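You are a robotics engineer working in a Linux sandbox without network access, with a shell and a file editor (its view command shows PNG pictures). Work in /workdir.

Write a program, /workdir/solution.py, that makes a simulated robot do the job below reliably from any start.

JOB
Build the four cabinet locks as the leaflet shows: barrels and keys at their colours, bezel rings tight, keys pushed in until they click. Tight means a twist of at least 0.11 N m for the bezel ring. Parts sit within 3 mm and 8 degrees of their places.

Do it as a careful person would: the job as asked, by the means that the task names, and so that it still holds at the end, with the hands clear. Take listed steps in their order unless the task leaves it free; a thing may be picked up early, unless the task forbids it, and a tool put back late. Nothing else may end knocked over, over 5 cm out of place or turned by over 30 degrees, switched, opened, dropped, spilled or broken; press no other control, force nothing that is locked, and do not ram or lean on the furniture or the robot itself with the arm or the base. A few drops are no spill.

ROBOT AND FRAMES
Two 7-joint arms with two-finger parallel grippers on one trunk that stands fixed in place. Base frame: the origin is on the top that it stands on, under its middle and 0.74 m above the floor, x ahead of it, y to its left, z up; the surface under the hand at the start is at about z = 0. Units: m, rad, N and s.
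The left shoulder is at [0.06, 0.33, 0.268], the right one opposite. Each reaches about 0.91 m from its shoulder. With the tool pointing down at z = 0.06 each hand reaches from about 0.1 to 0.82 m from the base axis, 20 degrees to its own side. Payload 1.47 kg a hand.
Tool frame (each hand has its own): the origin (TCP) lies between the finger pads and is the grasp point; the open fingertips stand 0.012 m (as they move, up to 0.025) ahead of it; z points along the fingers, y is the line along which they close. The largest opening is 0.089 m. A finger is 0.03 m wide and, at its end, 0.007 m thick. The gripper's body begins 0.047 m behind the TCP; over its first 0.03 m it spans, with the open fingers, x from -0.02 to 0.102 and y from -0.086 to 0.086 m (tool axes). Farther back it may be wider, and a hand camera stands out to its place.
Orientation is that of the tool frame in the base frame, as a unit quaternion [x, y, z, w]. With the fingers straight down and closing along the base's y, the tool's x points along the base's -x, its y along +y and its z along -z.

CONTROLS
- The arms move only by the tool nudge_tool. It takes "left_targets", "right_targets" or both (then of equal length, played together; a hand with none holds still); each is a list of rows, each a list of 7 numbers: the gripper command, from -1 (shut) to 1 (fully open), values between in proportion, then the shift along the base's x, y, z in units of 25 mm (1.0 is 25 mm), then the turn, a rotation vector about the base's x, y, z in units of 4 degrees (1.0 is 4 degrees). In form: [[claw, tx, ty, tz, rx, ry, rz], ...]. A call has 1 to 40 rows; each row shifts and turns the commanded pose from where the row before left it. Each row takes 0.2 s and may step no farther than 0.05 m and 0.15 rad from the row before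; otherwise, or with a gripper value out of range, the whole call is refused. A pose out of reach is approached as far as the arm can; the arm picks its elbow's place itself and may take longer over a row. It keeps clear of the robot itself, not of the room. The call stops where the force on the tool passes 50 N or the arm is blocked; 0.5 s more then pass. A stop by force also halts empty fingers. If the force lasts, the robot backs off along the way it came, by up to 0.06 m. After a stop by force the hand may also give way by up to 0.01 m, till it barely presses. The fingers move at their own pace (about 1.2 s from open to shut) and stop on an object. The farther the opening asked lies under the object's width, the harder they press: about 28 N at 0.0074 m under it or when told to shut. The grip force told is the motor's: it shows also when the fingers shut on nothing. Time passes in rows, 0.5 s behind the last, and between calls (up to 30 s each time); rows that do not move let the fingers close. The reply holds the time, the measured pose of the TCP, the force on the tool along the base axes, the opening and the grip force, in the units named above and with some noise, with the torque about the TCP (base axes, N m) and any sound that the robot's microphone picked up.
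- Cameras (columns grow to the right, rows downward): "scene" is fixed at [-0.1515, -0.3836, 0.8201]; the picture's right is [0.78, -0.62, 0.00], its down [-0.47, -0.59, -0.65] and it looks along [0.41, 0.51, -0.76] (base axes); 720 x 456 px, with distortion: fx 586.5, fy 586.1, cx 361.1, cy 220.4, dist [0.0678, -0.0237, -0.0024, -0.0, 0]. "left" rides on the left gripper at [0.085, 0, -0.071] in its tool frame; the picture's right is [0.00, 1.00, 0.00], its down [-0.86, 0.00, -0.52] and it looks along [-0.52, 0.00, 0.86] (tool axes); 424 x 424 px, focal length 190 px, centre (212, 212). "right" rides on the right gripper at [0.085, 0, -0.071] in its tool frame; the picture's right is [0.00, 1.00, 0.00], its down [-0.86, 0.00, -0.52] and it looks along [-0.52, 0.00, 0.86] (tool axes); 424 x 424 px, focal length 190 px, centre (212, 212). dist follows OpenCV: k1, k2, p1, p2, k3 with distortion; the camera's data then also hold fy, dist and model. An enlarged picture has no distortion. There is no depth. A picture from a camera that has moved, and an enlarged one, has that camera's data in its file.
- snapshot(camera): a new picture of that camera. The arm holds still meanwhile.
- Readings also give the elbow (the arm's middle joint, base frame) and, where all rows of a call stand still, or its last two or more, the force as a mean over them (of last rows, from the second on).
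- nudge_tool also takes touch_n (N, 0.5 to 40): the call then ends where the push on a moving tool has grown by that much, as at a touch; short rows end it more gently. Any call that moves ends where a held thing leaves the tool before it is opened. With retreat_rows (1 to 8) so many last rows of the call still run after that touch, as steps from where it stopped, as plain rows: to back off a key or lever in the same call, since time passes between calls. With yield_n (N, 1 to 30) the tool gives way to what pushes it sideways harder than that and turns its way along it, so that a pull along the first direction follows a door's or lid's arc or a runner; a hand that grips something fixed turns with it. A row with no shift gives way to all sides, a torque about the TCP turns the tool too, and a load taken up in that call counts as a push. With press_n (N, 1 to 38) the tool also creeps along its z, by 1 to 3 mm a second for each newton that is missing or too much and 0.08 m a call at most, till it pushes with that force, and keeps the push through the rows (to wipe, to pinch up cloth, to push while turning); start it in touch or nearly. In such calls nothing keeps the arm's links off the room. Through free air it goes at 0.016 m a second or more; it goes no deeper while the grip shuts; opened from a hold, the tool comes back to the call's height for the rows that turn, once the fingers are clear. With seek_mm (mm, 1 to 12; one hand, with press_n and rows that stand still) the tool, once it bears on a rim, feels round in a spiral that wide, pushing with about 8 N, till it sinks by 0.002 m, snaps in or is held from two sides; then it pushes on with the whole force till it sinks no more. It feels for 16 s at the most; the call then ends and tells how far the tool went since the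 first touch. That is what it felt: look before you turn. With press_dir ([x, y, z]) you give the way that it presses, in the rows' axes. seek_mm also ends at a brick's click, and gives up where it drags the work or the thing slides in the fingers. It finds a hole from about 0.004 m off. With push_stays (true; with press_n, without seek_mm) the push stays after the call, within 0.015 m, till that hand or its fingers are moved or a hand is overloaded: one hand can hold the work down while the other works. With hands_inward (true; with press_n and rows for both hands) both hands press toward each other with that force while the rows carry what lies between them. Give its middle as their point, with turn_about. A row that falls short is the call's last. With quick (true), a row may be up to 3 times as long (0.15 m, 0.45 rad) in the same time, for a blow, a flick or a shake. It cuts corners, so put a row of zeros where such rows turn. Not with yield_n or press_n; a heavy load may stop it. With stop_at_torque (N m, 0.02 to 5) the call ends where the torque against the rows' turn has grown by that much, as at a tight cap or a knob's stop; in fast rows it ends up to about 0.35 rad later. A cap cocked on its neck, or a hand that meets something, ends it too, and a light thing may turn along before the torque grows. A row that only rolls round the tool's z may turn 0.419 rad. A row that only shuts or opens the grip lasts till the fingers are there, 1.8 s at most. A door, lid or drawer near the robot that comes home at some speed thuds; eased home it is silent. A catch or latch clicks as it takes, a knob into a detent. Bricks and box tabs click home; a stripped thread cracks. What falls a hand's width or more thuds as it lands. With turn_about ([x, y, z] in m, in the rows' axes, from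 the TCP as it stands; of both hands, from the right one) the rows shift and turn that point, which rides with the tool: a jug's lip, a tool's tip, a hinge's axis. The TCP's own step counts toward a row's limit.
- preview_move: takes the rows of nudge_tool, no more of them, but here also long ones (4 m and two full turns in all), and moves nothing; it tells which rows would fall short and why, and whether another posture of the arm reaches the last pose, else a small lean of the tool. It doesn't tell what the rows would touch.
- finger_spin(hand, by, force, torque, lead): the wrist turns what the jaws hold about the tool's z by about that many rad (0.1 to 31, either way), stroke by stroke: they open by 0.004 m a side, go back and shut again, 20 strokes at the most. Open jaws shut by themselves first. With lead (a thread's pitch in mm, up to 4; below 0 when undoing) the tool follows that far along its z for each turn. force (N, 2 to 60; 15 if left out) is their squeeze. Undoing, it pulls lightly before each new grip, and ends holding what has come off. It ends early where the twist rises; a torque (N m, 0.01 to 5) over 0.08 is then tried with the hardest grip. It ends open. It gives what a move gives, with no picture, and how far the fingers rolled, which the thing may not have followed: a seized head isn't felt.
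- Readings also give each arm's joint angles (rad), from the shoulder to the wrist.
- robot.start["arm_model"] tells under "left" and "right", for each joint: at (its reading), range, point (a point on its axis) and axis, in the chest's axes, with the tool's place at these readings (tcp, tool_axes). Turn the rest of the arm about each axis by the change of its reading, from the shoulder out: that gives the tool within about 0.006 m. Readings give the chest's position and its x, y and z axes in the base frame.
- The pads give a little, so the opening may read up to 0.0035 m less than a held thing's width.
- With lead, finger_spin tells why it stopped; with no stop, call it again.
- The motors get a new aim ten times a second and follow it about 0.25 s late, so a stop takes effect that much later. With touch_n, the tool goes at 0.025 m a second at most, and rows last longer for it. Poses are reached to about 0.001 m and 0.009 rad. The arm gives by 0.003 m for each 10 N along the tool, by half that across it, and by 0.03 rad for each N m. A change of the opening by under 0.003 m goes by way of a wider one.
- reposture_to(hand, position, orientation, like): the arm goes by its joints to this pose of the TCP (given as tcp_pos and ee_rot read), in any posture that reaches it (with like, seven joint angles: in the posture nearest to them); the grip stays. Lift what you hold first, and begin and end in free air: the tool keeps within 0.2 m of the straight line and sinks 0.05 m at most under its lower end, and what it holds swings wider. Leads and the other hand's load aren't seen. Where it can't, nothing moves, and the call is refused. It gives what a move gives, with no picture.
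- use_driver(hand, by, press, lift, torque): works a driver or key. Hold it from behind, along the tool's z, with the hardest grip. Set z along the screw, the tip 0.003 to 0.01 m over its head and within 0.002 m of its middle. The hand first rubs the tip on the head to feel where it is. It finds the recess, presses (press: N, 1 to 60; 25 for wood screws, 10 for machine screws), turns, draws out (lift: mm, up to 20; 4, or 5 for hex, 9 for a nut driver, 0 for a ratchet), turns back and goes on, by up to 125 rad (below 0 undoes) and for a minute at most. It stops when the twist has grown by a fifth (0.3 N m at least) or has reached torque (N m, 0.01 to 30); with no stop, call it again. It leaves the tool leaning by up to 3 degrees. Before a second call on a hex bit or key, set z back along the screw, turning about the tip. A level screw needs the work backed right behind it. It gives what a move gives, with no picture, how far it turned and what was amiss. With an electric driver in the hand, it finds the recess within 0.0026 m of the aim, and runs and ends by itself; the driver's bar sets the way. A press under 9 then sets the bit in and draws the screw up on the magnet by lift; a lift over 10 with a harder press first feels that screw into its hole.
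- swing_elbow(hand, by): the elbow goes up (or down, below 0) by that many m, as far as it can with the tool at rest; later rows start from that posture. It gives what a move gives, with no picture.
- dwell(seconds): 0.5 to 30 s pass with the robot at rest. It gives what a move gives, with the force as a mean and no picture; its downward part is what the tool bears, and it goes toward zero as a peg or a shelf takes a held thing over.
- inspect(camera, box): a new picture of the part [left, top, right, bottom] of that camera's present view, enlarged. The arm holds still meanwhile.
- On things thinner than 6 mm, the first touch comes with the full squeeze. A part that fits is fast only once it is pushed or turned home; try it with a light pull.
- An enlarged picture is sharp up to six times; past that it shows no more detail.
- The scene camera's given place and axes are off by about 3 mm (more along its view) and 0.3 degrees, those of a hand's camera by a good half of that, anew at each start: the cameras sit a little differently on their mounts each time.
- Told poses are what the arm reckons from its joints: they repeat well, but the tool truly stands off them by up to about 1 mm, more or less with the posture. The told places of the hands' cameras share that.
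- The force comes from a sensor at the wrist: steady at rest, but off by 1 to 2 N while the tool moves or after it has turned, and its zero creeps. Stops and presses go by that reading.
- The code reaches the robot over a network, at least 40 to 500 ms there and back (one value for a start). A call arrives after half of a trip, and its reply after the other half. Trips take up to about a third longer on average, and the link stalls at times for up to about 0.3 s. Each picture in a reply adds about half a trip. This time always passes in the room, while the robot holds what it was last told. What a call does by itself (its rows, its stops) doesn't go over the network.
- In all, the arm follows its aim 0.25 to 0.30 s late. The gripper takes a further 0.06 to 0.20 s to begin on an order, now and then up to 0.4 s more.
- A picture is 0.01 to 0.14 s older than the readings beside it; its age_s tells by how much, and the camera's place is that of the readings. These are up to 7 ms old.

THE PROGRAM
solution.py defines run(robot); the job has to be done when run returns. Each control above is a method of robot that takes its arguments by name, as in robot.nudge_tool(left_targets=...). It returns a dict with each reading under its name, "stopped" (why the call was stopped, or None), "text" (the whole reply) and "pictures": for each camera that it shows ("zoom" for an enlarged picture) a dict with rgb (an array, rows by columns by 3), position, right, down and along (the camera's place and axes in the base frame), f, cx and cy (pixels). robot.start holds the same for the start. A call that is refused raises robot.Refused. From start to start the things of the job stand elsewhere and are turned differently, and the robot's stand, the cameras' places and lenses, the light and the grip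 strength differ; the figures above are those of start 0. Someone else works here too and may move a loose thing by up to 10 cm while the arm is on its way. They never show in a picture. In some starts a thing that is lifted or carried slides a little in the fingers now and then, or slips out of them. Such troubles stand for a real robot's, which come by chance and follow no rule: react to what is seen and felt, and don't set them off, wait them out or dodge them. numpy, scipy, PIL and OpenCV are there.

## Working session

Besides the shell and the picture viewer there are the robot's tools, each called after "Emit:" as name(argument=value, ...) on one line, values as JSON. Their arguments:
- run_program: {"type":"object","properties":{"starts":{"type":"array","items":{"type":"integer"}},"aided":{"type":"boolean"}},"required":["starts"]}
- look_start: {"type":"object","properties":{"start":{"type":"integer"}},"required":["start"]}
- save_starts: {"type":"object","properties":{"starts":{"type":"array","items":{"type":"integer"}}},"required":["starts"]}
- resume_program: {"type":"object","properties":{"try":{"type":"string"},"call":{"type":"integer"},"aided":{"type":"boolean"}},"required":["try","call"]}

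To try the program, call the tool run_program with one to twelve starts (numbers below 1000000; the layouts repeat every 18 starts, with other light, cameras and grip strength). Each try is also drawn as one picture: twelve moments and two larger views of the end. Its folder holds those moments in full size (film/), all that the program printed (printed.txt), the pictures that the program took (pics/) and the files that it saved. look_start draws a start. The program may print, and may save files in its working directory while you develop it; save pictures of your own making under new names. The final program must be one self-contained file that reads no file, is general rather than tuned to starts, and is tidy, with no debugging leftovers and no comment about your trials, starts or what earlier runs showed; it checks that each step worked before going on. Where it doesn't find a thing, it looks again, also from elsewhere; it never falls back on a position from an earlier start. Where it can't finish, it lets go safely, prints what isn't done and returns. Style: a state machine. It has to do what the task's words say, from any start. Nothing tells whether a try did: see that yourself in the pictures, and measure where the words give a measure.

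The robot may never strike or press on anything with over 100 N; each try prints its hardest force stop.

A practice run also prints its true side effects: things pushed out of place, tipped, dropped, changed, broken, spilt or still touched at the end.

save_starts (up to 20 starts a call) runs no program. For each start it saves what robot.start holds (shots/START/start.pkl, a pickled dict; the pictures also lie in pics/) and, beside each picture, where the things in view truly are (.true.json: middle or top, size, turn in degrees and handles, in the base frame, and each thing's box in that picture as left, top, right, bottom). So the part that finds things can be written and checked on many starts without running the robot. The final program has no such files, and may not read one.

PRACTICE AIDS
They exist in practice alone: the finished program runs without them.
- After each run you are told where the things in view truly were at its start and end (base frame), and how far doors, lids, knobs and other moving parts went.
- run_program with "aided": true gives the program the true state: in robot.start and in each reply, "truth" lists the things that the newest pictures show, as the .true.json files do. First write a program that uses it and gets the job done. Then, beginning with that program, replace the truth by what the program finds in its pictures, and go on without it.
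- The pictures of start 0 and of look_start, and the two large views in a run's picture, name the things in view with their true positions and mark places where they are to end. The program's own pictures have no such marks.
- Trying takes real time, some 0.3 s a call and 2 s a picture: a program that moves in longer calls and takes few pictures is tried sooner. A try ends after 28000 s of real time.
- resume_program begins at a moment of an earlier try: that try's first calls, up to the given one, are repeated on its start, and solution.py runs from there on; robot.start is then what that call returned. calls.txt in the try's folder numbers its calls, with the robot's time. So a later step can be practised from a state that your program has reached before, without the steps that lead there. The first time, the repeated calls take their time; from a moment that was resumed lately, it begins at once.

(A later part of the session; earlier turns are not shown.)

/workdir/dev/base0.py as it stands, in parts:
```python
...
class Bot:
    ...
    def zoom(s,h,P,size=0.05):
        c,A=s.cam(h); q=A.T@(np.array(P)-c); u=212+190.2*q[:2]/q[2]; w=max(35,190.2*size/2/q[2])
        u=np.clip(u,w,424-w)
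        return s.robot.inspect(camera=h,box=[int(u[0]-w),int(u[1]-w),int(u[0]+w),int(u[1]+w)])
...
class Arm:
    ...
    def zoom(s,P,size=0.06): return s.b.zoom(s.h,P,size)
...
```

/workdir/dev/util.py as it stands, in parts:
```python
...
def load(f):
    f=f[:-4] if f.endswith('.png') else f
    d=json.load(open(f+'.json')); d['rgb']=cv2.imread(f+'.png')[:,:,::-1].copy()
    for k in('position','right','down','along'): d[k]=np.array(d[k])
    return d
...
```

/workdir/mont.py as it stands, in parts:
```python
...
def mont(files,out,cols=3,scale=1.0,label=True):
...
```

```bash
cd /workdir && ls -la && cat dev/util.py && cat dev/base0.py && ls runs
```

```text
total 44
drwxr-xr-x  7 agent agent 4096 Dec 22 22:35 .
drwxr-xr-x 22 root  root  4096 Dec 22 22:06 ..
drwxr-xr-x  2 agent agent 4096 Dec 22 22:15 dev
-rw-r--r--  1 agent agent  775 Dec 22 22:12 mont.py
drwxr-xr-x  2 agent agent 4096 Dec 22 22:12 pics
drwxr-xr-x 15 agent agent 4096 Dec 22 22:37 runs
drwxr-xr-x 20 agent agent 4096 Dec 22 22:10 shots
-rw-r--r--  1 agent agent 7410 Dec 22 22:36 solution.py
drwxr-xr-x  3 agent agent 4096 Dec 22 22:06 start0
import numpy as np, cv2, json, pickle, glob
np.set_printoptions(precision=4,suppress=True,linewidth=200)
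def load(f):
    f=f[:-4] if f.endswith('.png') else f
    d=json.load(open(f+'.json')); d['rgb']=cv2.imread(f+'.png')[:,:,::-1].copy()
    for k in('position','right','down','along'): d[k]=np.array(d[k])
    return d
def proj(p,P):
    A=np.array([p['right'],p['down'],p['along']]); q=(np.asarray(P)-p['position'])@A.T
    x=q[...,0]/q[...,2]; y=q[...,1]/q[...,2]
    if 'dist' in p:
        k1,k2,p1,p2,k3=p['dist']; r=np.minimum(x*x+y*y,1.2); s=1+k1*r+k2*r*r+k3*r**3
        x,y=x*s+2*p1*x*y+p2*(r+2*x*x), y*s+p1*(r+2*y*y)+2*p2*x*y
    return np.stack([p['cx']+p['f']*x,p['cy']+p.get('fy',p['f'])*y],-1)
def ray(p,u):
    x=(u[0]-p['cx'])/p['f']; y=(u[1]-p['cy'])/p.get('fy',p['f'])
    if 'dist' in p: x,y=cv2.undistortPoints(np.array([[[x,y]]]),np.eye(3),np.array(p['dist'],float))[0,0]
    d=p['right']*x+p['down']*y+p['along']; return d/np.linalg.norm(d)
def tri(obs):
    A=0;b=0
    for p,u in obs:
        d=ray(p,u); M=np.eye(3)-np.outer(d,d); A=A+M; b=b+M@p['position']
    return np.linalg.solve(A,b)
def onz(p,u,z):
    d=ray(p,u); return p['position']+d*(z-p['position'][2])/d[2]
def ortho(p,x0,x1,y0,y1,z,s):
    X,Y=np.meshgrid(np.arange(x1,x0,-s),np.arange(y1,y0,-s),indexing='ij')
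    u=proj(p,np.stack([X,Y,X*0+z],-1)).astype(np.float32)
    return cv2.remap(p['rgb'][:,:,::-1],u[...,0]-.5,u[...,1]-.5,cv2.INTER_LINEAR)
def plane(p,o,a,b,ra,rb,s,grid=0.005,gam=0.8):
    A,B=np.meshgrid(np.arange(ra[0],ra[1],s),np.arange(rb[0],rb[1],s))
    u=proj(p,np.array(o)+A[...,None]*np.array(a)+B[...,None]*np.array(b)).astype(np.float32)
    im=cv2.remap(p['rgb'][:,:,::-1],u[...,0]-.5,u[...,1]-.5,cv2.INTER_CUBIC); im=(255*(im/255.)**gam).astype(np.uint8)
    if grid:
        ov=im.copy()
        for v in np.arange(np.ceil(ra[0]/grid),ra[1]/grid)*grid:
            j=int(round((v-ra[0])/s)); cv2.line(ov,(j,0),(j,3000),(0,255,255),1); cv2.putText(im,f'{v*1000:.0f}',(j,12),0,.4,(0,0,255))
        for v in np.arange(np.ceil(rb[0]/grid),rb[1]/grid)*grid:
            j=int(round((v-rb[0])/s)); cv2.line(ov,(0,j),(3000,j),(0,255,255),1); cv2.putText(im,f'{v*1000:.0f}',(0,j),0,.4,(0,0,255))
        im=cv2.addWeighted(im,.75,ov,.25,0)
    return im
import numpy as np, cv2, json, pickle
from scipy.spatial.transform import Rotation as Rot
np.set_printoptions(precision=4,suppress=True,linewidth=200)
DOWN=np.diag([-1.,1,-1])
def Rz(d): return Rot.from_euler('z',d,degrees=True).as_matrix()
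def Ry(d): return Rot.from_euler('y',d,degrees=True).as_matrix()
def ori(yaw,pitch=0): return Rz(yaw)@Ry(-pitch)@DOWN
class Bot:
    def __init__(s,robot):
        s.robot=robot; s.r=robot.start; s.g={h:min(1,s.r[h+'_grip_width']/0.0445-1) for h in('left','right')}
        for h in s.g:
            if s.r[h+'_grip_force']>5: s.g[h]=-1
    def pose(s,h): return np.array(s.r[h+'_tcp_pos']),Rot.from_quat(s.r[h+'_ee_rot']).as_matrix()
    def call(s,name,h,**k):
        r=getattr(s.robot,name)(**k)
        if h+'_tcp_pos' in r: s.r=r
        s.show(h,name,r); return r
    def show(s,h,name,r):
        extra=[l for l in r['text'].split('\n') if not l.startswith(('left_','right_','chest','time_s','left joints','right joints'))]
        if h+'_tcp_pos' in r:
            R=Rot.from_quat(r[h+'_ee_rot']).as_matrix()@DOWN
            print(r['time_s'],name,h,r[h+'_tcp_pos'],Rot.from_matrix(R).as_euler('ZYX',degrees=True).round(2),'F',r[h+'_contact_force'],'T',r[h+'_torque'],'w',r[h+'_grip_width'],r[h+'_grip_force'],str(r['stopped'])[:75],[e for e in extra if not e.startswith('stopped')])
        else: print(name,extra)
    def move(s,h,p=None,R=None,g=None,step=0.04,hold=0,d=None,**k):
        p0,R0=s.pose(h)
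        if g is not None: s.g[h]=g
        dp=np.zeros(3) if p is None else np.array(p)-p0
        if d is not None: dp=np.array(d,float)
        rv=np.zeros(3) if R is None else Rot.from_matrix(R@R0.T).as_rotvec()
        n=int(max(1,np.ceil(np.linalg.norm(dp)/step),np.ceil(np.linalg.norm(rv)/0.14)))
        rows=[[s.g[h],*(dp/n/0.025),*(np.degrees(rv)/n/4)]]*n+[[s.g[h],0,0,0,0,0,0]]*hold
        rows=[[float(v) for v in r] for r in rows]
        for i in range(0,len(rows),40):
            r=s.call('nudge_tool',h,**{h+'_targets':rows[i:i+40]},**k)
            if r['stopped']: break
        return r
    def cam(s,h):
        p,R=s.pose(h)
        return p+R@[0.085,0,-0.071], R@np.array([[0,1,0],[-0.8549,0,-0.5189],[-0.5189,0,0.8549]]).T
    def zoom(s,h,P,size=0.05):
        c,A=s.cam(h); q=A.T@(np.array(P)-c); u=212+190.2*q[:2]/q[2]; w=max(35,190.2*size/2/q[2])
        u=np.clip(u,w,424-w)
        return s.robot.inspect(camera=h,box=[int(u[0]-w),int(u[1]-w),int(u[0]+w),int(u[1]+w)])
    def view(s,h,P,yaw,pitch,elev,dist,size=0.05):
        R=ori(yaw,pitch); v=Rz(yaw)@[-np.cos(np.radians(elev)),0,np.sin(np.radians(elev))]
        s.move(h,np.array(P)+v*dist-R@[0.085,0,-0.071],R,hold=1)
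        return s.zoom(h,P,size)
def W(w): return w/0.0445-1
class Kin:
    def __init__(s,start,h):
        m=start['arm_model'][h]; o=np.array(start['chest position'])
        s.at=np.array(m['at']); s.lim=np.array(m['range']); s.pt=np.array(m['point'])+o; s.ax=np.array(m['axis']); s.tcp=np.array(m['tcp'])+o; s.R=np.array(m['tool_axes']).T
    def fk(s,q):
        R=np.eye(3); t=np.zeros(3); P=[];A=[]
        for i in range(7):
            P.append(R@s.pt[i]+t); A.append(R@s.ax[i])
            S=cv2.Rodrigues(s.ax[i]*(q[i]-s.at[i]))[0]
            t=t+R@(s.pt[i]-S@s.pt[i]); R=R@S
        return R@s.tcp+t,R@s.R,np.array(P),np.array(A)
    def ik(s,p,R,q,q3=0):
        q=np.array(q,float); q[2]=q3; f=[0,1,3,4,5,6]
        for it in range(100):
            p0,R0,P,A=s.fk(q); e=np.r_[p-p0,0.3*Rot.from_matrix(R@R0.T).as_rotvec()]
            if np.linalg.norm(e)<1e-5: break
            J=np.vstack([np.cross(A,p0-P).T,0.3*A.T])[:,f]
            d=np.linalg.solve(J.T@J+1e-5*np.eye(6),J.T@e); q[f]+=d*min(1,0.3/abs(d).max())
        return q
class Arm:
    def __init__(s,b,h):
        s.b=b;s.h=h;s.robot=b.robot
        try: s.K=Kin(b.robot.start,h)
        except KeyError: print('no arm_model'); s.K=Kin(pickle.load(open('/workdir/shots/0/start.pkl','rb')),h)
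        s.sync()
    def sync(s): s.p,s.R=s.b.pose(s.h)
    def rep(s,p,R,q3=0):
        h=s.h; p=np.array(p,float); d=p[:2]-s.K.pt[0,:2]; az=np.arctan2(d[1],d[0])*s.K.ax[0,2]
        q=s.K.ik(p,R,[az,0,0,2.3,0,0.8,0],q3); q[6]=(q[6]+np.pi)%(2*np.pi)-np.pi
        r=s.b.call('reposture_to',h,hand=h,position=p.tolist(),orientation=Rot.from_matrix(R).as_quat().tolist(),like=q.tolist()); s.p,s.R=p,R; return r
    def go(s,p=None,R=None,w=None,z=None,step=0.03,hold=0,rstep=0.14,**k):
        p=s.p.copy() if p is None else np.array(p,float); R=s.R if R is None else R
        if z is not None: p[2]=z
        if w is not None: s.b.g[s.h]=W(w)
        g=s.b.g[s.h]; dp=p-s.p; rv=Rot.from_matrix(R@s.R.T).as_rotvec()
        n=int(max(1,np.ceil(np.linalg.norm(dp)/step),np.ceil(np.linalg.norm(rv)/rstep)))
        rows=np.array([[g,*(dp/n/0.025),*(np.degrees(rv)/n/4)]]*n+[[g,0,0,0,0,0,0]]*hold).tolist()
        r=s.b.call('nudge_tool',s.h,**{s.h+'_targets':rows},**k); s.p,s.R=p,R
        if r['stopped'] or 'press_n' in k: s.p[2]=s.b.pose(s.h)[0][2]
        return r
    def zoom(s,P,size=0.06): return s.b.zoom(s.h,P,size)
def scene(robot,P,w=38):
    sc=pickle.load(open('/workdir/shots/%d/start.pkl'%START,'rb'))['pictures']['scene'] if 'scene' not in robot.start['pictures'] else robot.start['pictures']['scene']
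    q=np.array([sc['right'],sc['down'],sc['along']])@(np.array(P)-sc['position']); u=np.array([sc['cx'],sc['cy']])+sc['f']*q[:2]/q[2]
    r=robot.inspect(camera='scene',box=[int(u[0]-w*1.5),int(u[1]-w),int(u[0]+w*1.5),int(u[1]+w)])
    for t in r.get('truth',[]):
        if np.linalg.norm(np.array(t['centre'][:2])-P[:2])<0.03: print('      T',t['name'],t['centre'],t['yaw'],t['tilt'],t['foot_top_z'])
002_start0
003_start0
004_start2
005_start13
006_start0
007_start0
008_start0
009_start18
009_start20
009_start22
009_start25
009_start27
009_start30
```

```bash
cd /workdir && sed -n '/^def run/,$p' solution.py; cat /tmp/a.py 2>/dev/null | head -80; cat mont.py; ls runs/009_start20 runs/009_start20/pics | head -80
```

```text
def run(robot):
    t0=time.time()
    Bot.show=lambda *a: None
    b=Bot(robot); A={h:Arm(b,h) for h in('left','right')}; truth=robot.start['truth']; log=[]
    g=[t for t in truth if t['name']=='green key'][0]['centre']; C=np.array([g[0]+0.051,g[1]+0.2645,0.02])
    def look(h,P,yaw,pitch,elev,dist,size,tag):
        R=ori(yaw,pitch); v=Rz(yaw)@[-np.cos(np.radians(elev)),0,np.sin(np.radians(elev))]
        try:
            r=A[h].rep(np.array(P)+v*dist-R@[0.085,0,-0.071],R)
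        except robot.Refused as e: print(tag,str(e)[:90]); return
        if r['stopped']: print(tag,r['stopped'])
        log.append((tag,h,b.pose(h),b.zoom(h,P,size)['pictures']['zoom']))
    def park(h): A[h].rep([0.33,0.36 if h=='left' else -0.5,0.3],ori(150 if h=='left' else -150))
    park('left')
    for h,s in (('right',-1),('left',1)):
        for x,y in ((0.44,0.29*s),(0.2,0.25*s),(0.16 if s<0 else 0.44,0)):
            look(h,[x,y,0],s*(60 if (x<0.3 and y) else 120),-20,90,0.40,0.32,'survey')
        for yaw in ((20,110,200) if (s<0)==(C[1]<-0.02) else ()): look(h,C,s*yaw,0,70,0.24,0.25,'plate')
        hs=0
        for t in truth:
            P=np.array(t['centre'])
            if (P[1]>0.1 and P[0]>0.27 or P[1]>0.3)!=(s>0) or P[0]<0.14 or np.hypot(P[0]-.06,abs(P[1])-.33)<0.22: continue
            odd=t['tilt']>5; hou='housing' in t['name']
            if not(odd or hou or np.random.rand()<0.2): continue
            az=np.degrees(np.arctan2(P[1]-0.33*s,P[0]-0.06))
            for yaw in ((az+s*60,az+s*140) if odd or hou else (az+s*90,)):
                look(h,P,yaw,0,62,0.185,0.075,t['name'])
        if s<0: park(h)
    pickle.dump((truth,log,robot.start),open('log.pkl','wb')); print('wall',t0%10000,time.time()-t0,len(log))
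import sys; sys.path[:0]=['/workdir/dev','/workdir']
from util import *; from mont import mont; from base0 import Kin
def balls(K,q):
    t,R,P,A=K.fk(q); z=R[:,2]
    up=(P[2]-P[1])/np.linalg.norm(P[2]-P[1]); fo=A[4]*np.sign(A[4]@(P[4]-P[3]))
    B=[(P[0]*[1,1,s],.048) for s in(.2,.45,.7,1)]+[(P[1]-A[1]*.06,.05),(P[1]-A[1]*.06+up*.07,.045)]+[(P[1]+up*s,.048) for s in(.13,.19,.25)]
    B+=[(P[3],.05),(P[3]+A[3]*.05,.045),(P[4]-fo*.3+A[3]*.04,.042)]+[(P[4]-fo*s,.042) for s in(.26,.2,.14)]+[(P[4]-fo*s+A[5]*.05,.035) for s in(.08,0)]+[(P[4],.04)]+[(t-z*s,.04) for s in(.27,.22,.17)]
    return B
ims=[]
for i in (13,14,4,8):
    d=pickle.load(open(f'shots/{i}/start.pkl','rb')); p=load(f'shots/{i}/pics/000_scene'); im=p['rgb'][:,:,::-1].copy()
    B=sum([balls(Kin(d,h),d[h+'_joint angles']) for h in('left','right')],[])
    B+=[(np.array([0,0,z]),.02) for z in np.arange(0.1,.8,.1)]
    for c,r in B:
        u=proj(p,c); cv2.circle(im,(int(u[0]),int(u[1])),int(p['f']*r/max(.05,(c-p['position'])@p['along'])),(0,0,255),1)
    ims.append(im)
mont(ims,'pics/a.png',2)
S=lambda i: load(f'shots/{i}/pics/000_scene')
print(tri([(S(0),(303,302)),(S(7),(1000-720,360)),(S(4),(395,1246-912))]),tri([(S(0),(325,322)),(S(7),(1036-720,360)),(S(4),(423,1236-912))]),tri([(S(0),(268,342)),(S(7),(1013-720,414)),(S(4),(435,1275-912))]))
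import sys,cv2,numpy as np
def mont(files,out,cols=3,scale=1.0,label=True):
    ims=[cv2.imread(f) if isinstance(f,str) else f for f in files]
    h=max(i.shape[0] for i in ims); w=max(i.shape[1] for i in ims)
    rows=(len(ims)+cols-1)//cols
    M=np.zeros((rows*h,cols*w,3),np.uint8)
    for k,i in enumerate(ims):
        M[(k//cols)*h:(k//cols)*h+i.shape[0],(k%cols)*w:(k%cols)*w+i.shape[1]]=i
        if label and isinstance(files[k],str): cv2.putText(M,files[k].split('/')[-1][:-4],((k%cols)*w+3,(k//cols)*h+14),0,0.5,(0,255,255),1)
    if scale!=1: M=cv2.resize(M,None,fx=scale,fy=scale,interpolation=cv2.INTER_AREA if scale<1 else cv2.INTER_CUBIC)
    cv2.imwrite(out,M)
if __name__=='__main__':
    mont(sys.argv[4:],sys.argv[1],int(sys.argv[2]),float(sys.argv[3]))
runs/009_start20:
calls.txt
film
film.png
log.pkl
pics
printed.txt
solution.py

runs/009_start20/pics:
000_left.json
000_left.png
000_right.json
000_right.png
000_scene.json
000_scene.png
004_zoom.json
004_zoom.png
006_zoom.json
006_zoom.png
009_zoom.json
009_zoom.png
011_zoom.json
011_zoom.png
014_zoom.json
014_zoom.png
016_zoom.json
016_zoom.png
018_zoom.json
018_zoom.png
022_zoom.json
022_zoom.png
024_zoom.json
024_zoom.png
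027_zoom.json
027_zoom.png
029_zoom.json
029_zoom.png
032_zoom.json
032_zoom.png
034_zoom.json
034_zoom.png
037_zoom.json
037_zoom.png
039_zoom.json
039_zoom.png
```

```bash
cd /workdir && cat > /tmp/v.py <<'E'
import sys,pickle; sys.path[:0]=['/workdir/dev','/workdir']
from mont import mont
import cv2
for n in (20,22):
    truth,log,st=pickle.load(open(f'runs/009_start{n}/log.pkl','rb'))
    ims=[]
    for tag,h,pose,p in log:
        im=p['rgb'][:,:,::-1].copy(); cv2.putText(im,tag+' '+h,(3,14),0,.5,(0,255,255)); ims.append(im)
    mont(ims[:9],f'pics/s{n}a.png',3); mont(ims[9:21],f'pics/s{n}b.png',4,0.9); print(len(ims))
E
python3 /tmp/v.py
```

```text
15
19
```

View /workdir/pics/s20a.png

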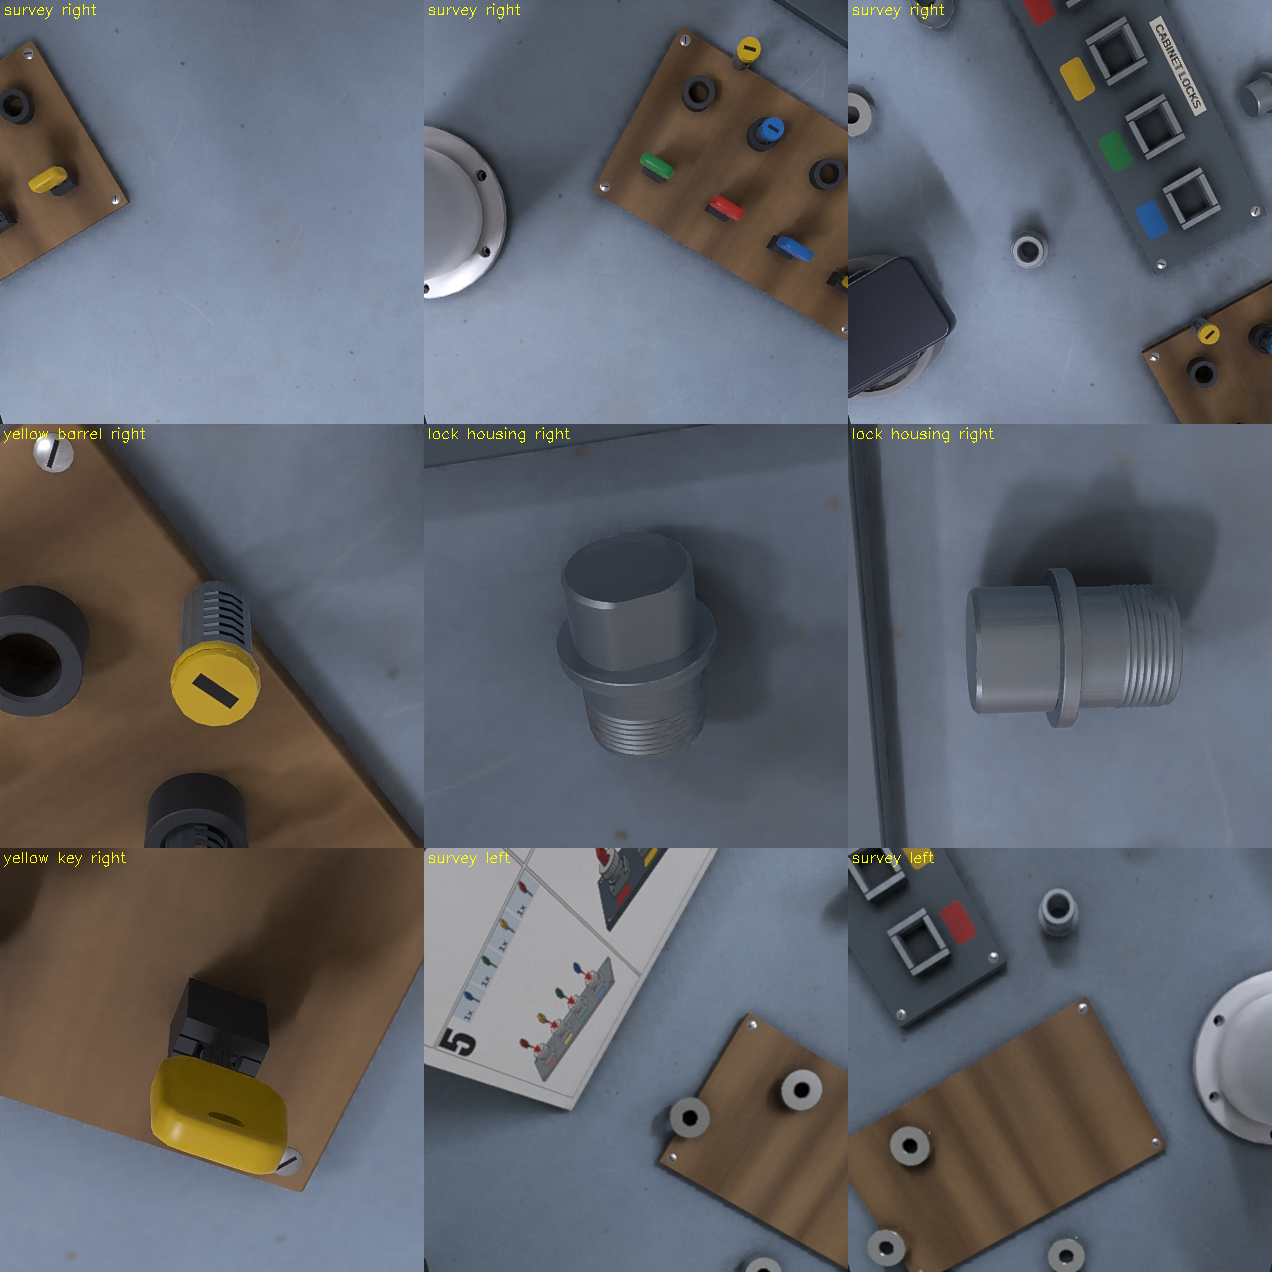

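View /workdir/pics/s20b.png

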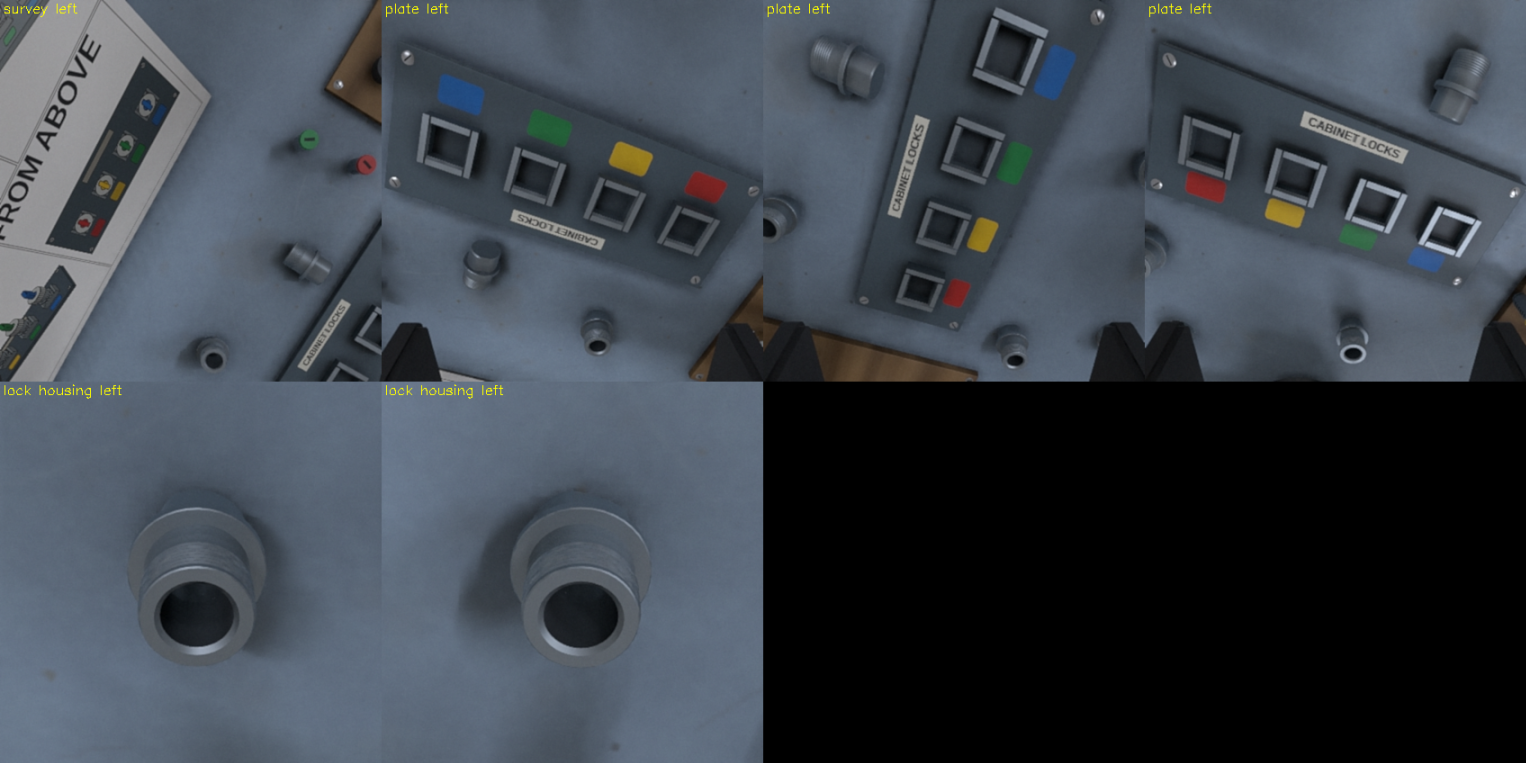

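View /workdir/start0/pics/000_scene.png

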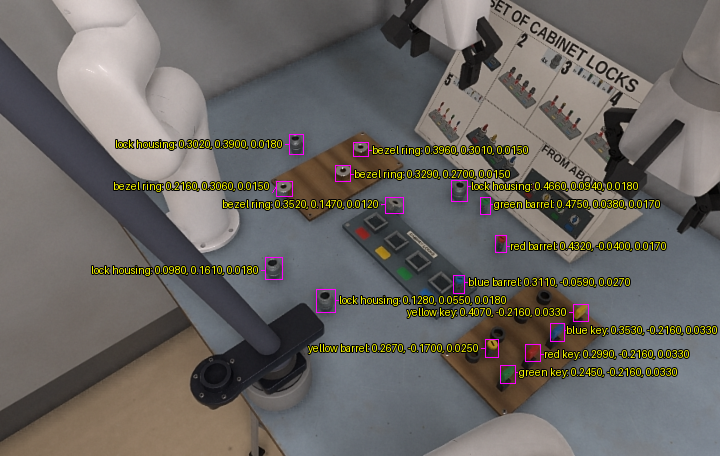

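```bash
cd /workdir && cat > /tmp/v.py <<'E'
import sys,pickle; sys.path[:0]=['/workdir/dev','/workdir']
from mont import mont
import cv2
S=[];C=[]
for n in (22,25,27,30):
    truth,log,st=pickle.load(open(f'runs/009_start{n}/log.pkl','rb'))
    for tag,h,pose,p in log:
        im=p['rgb'][:,:,::-1].copy(); cv2.putText(im,f'{n} '+tag+' '+h,(3,18),0,.7,(0,255,255),2); (S if tag=='survey' else C if tag!='plate' else []).append(im)
mont(S,'pics/a.png',6,0.65); mont(C,'pics/b.png',8,0.47); print(len(S),len(C))
E
python3 /tmp/v.py
```

```text
24 35
```

View /workdir/pics/a.png

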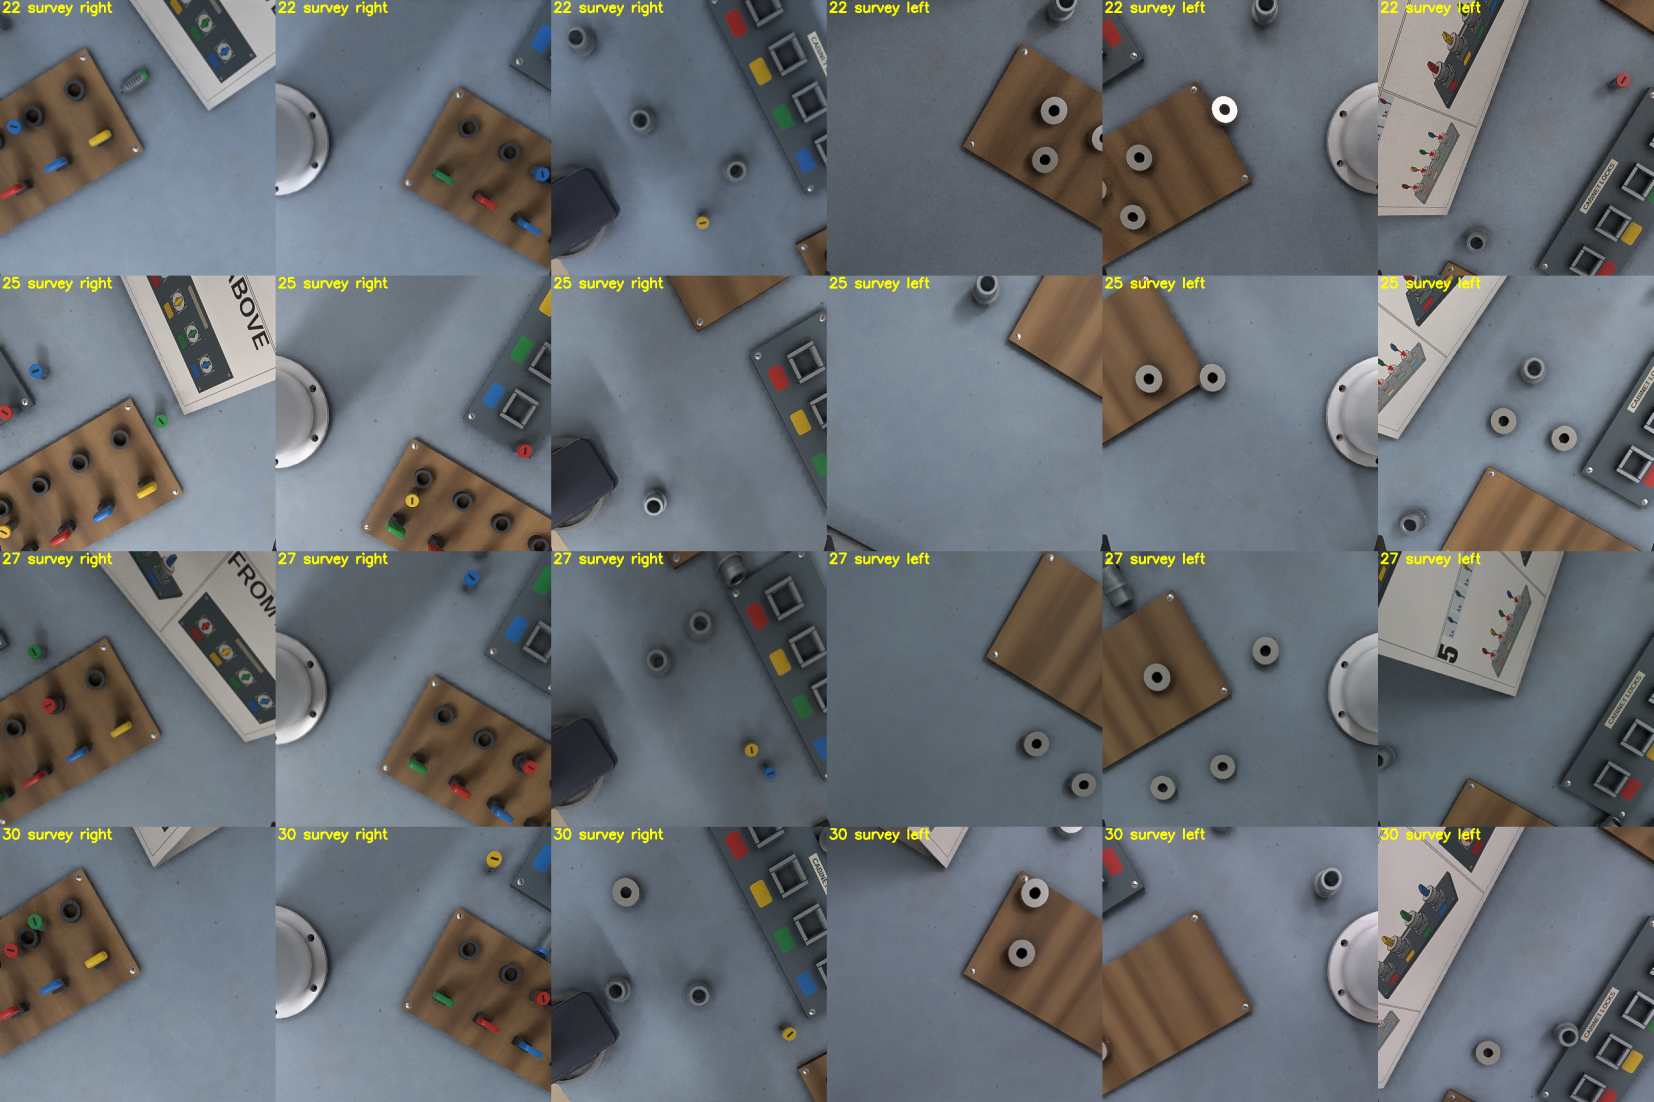

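View /workdir/pics/b.png

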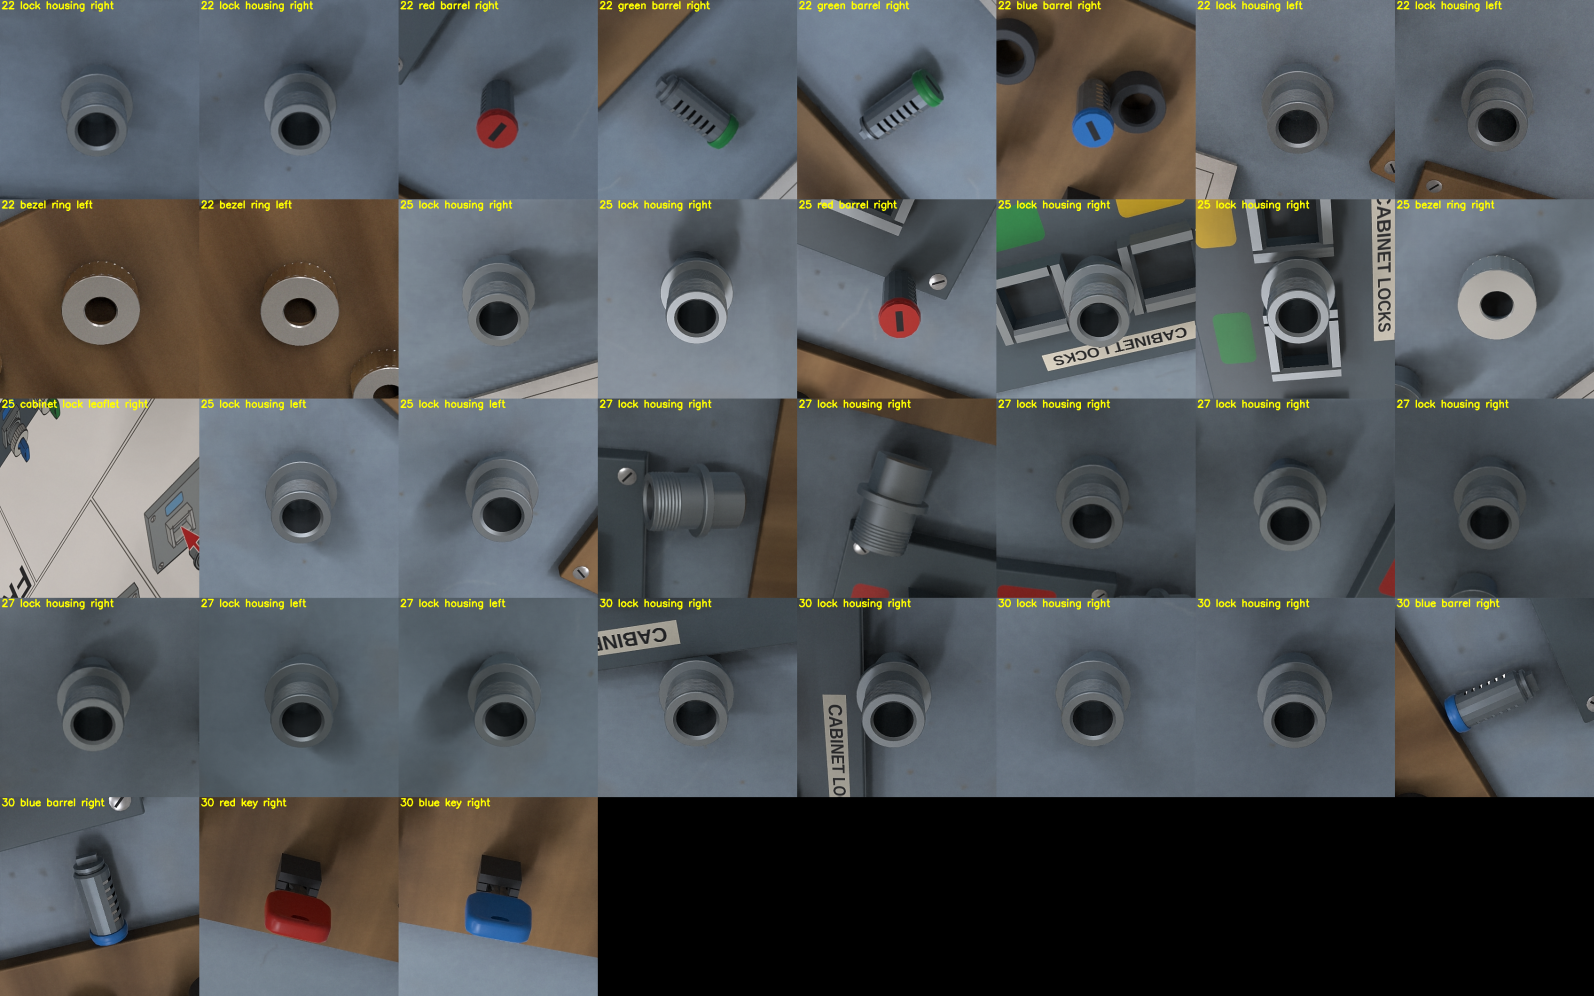

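```bash
cd /workdir && ls runs/006_start0/pics/*.png | wc -l; ls runs/007_start0/pics/*.png | wc -l; ls runs/008_start0/pics/*.png | wc -l; ls runs/004_start2/pics/*.png | wc -l; cat > /tmp/v.py <<'E'
import sys,pickle,glob; sys.path[:0]=['/workdir/dev','/workdir']
from mont import mont
import cv2
L=[]
for r in ('006_start0','007_start0','008_start0','004_start2'):
    for f in sorted(glob.glob(f'runs/{r}/pics/*zoom.png')):
        im=cv2.imread(f)
        if im.shape[1]==424:
            cv2.putText(im,r[:3]+' '+f[-12:-9],(3,22),0,.8,(0,255,255),2); L.append(im)
print(len(L)); mont(L,'pics/a.png',8,0.48)
E
python3 /tmp/v.py; python3 -c "
import pickle
t,l,s=pickle.load(open('runs/009_start20/log.pkl','rb'))
for x in t[:3]+t[-2:]: print(x)
print({k:(v if k!='rgb' else 0) for k,v in l[4][3].items()})
print(s['arm_model']['left'])"
```

```text
21
5
7
29
40
{'name': 'lock housing', 'centre': [0.357, 0.109, 0.018], 'size': [0.028, 0.028, 0.035], 'yaw': -5.0, 'tilt': 0, 'foot_top_z': [0.0, 0.035]}
{'name': 'red barrel', 'centre': [0.336, -0.085, 0.017], 'size': [0.014, 0.015, 0.034], 'yaw': 74.0, 'tilt': 0, 'foot_top_z': [0.0, 0.034]}
{'name': 'lock housing', 'centre': [0.153, 0.163, 0.018], 'size': [0.028, 0.028, 0.035], 'yaw': 21.0, 'tilt': 0, 'foot_top_z': [0.0, 0.035]}
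{'name': 'bezel ring', 'centre': [0.388, 0.306, 0.015], 'size': [0.029, 0.029, 0.013], 'yaw': 160.0, 'tilt': 0, 'foot_top_z': [0.008, 0.021]}
{'name': 'blue key', 'centre': [0.303, -0.216, 0.033], 'size': [0.006, 0.024, 0.051], 'yaw': -90.0, 'tilt': 1, 'foot_top_z': [0.008, 0.059]}
{'position': array([0.2415, 0.0153, 0.1757]), 'right': array([ 0.1577,  0.9874, -0.002 ]), 'down': array([ 0.8448, -0.1338,  0.5181]), 'along': array([ 0.5113, -0.0834, -0.8554]), 'f': 1047.1, 'cx': 214.8, 'cy': 275.3, 'age_s': 0.03, 'rgb': 0}
{'at': [0.6826, -0.26302, -0.2508, 2.167, -0.06667, 1.23185, -2.67803], 'range': [[-3.05433, 3.05433], [-2.02458, 2.05949], [-3.05433, 3.05433], [-0.05236, 3.15905], [-3.05433, 3.05433], [-1.65806, 3.10669], [-3.05433, 3.05433]], 'point': [[0.06, 0.33, 0.0], [0.06, 0.33, 0.0], [0.0009, 0.3781, 0.283], [0.0472, 0.3572, 0.2962], [0.3615, 0.2062, 0.2548], [0.3615, 0.2062, 0.2548], [0.4294, 0.1722, 0.1577]], 'axis': [[0.0, 0.0, -1.0], [0.6308, 0.7759, 0.0], [0.2017, -0.164, -0.9656], [0.4252, 0.9028, -0.0645], [-0.8434, 0.4211, 0.3337], [0.4461, 0.895, -0.0017], [0.0019, 0.001, 1.0]], 'slides': [False, False, False, False, False, False, False], 'tcp': [0.4291, 0.172, 0.0079], 'tool_axes': [[-1.0, -0.0011, 0.0019], [-0.0011, 1.0, -0.001], [-0.0019, -0.001, -1.0]]}
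```

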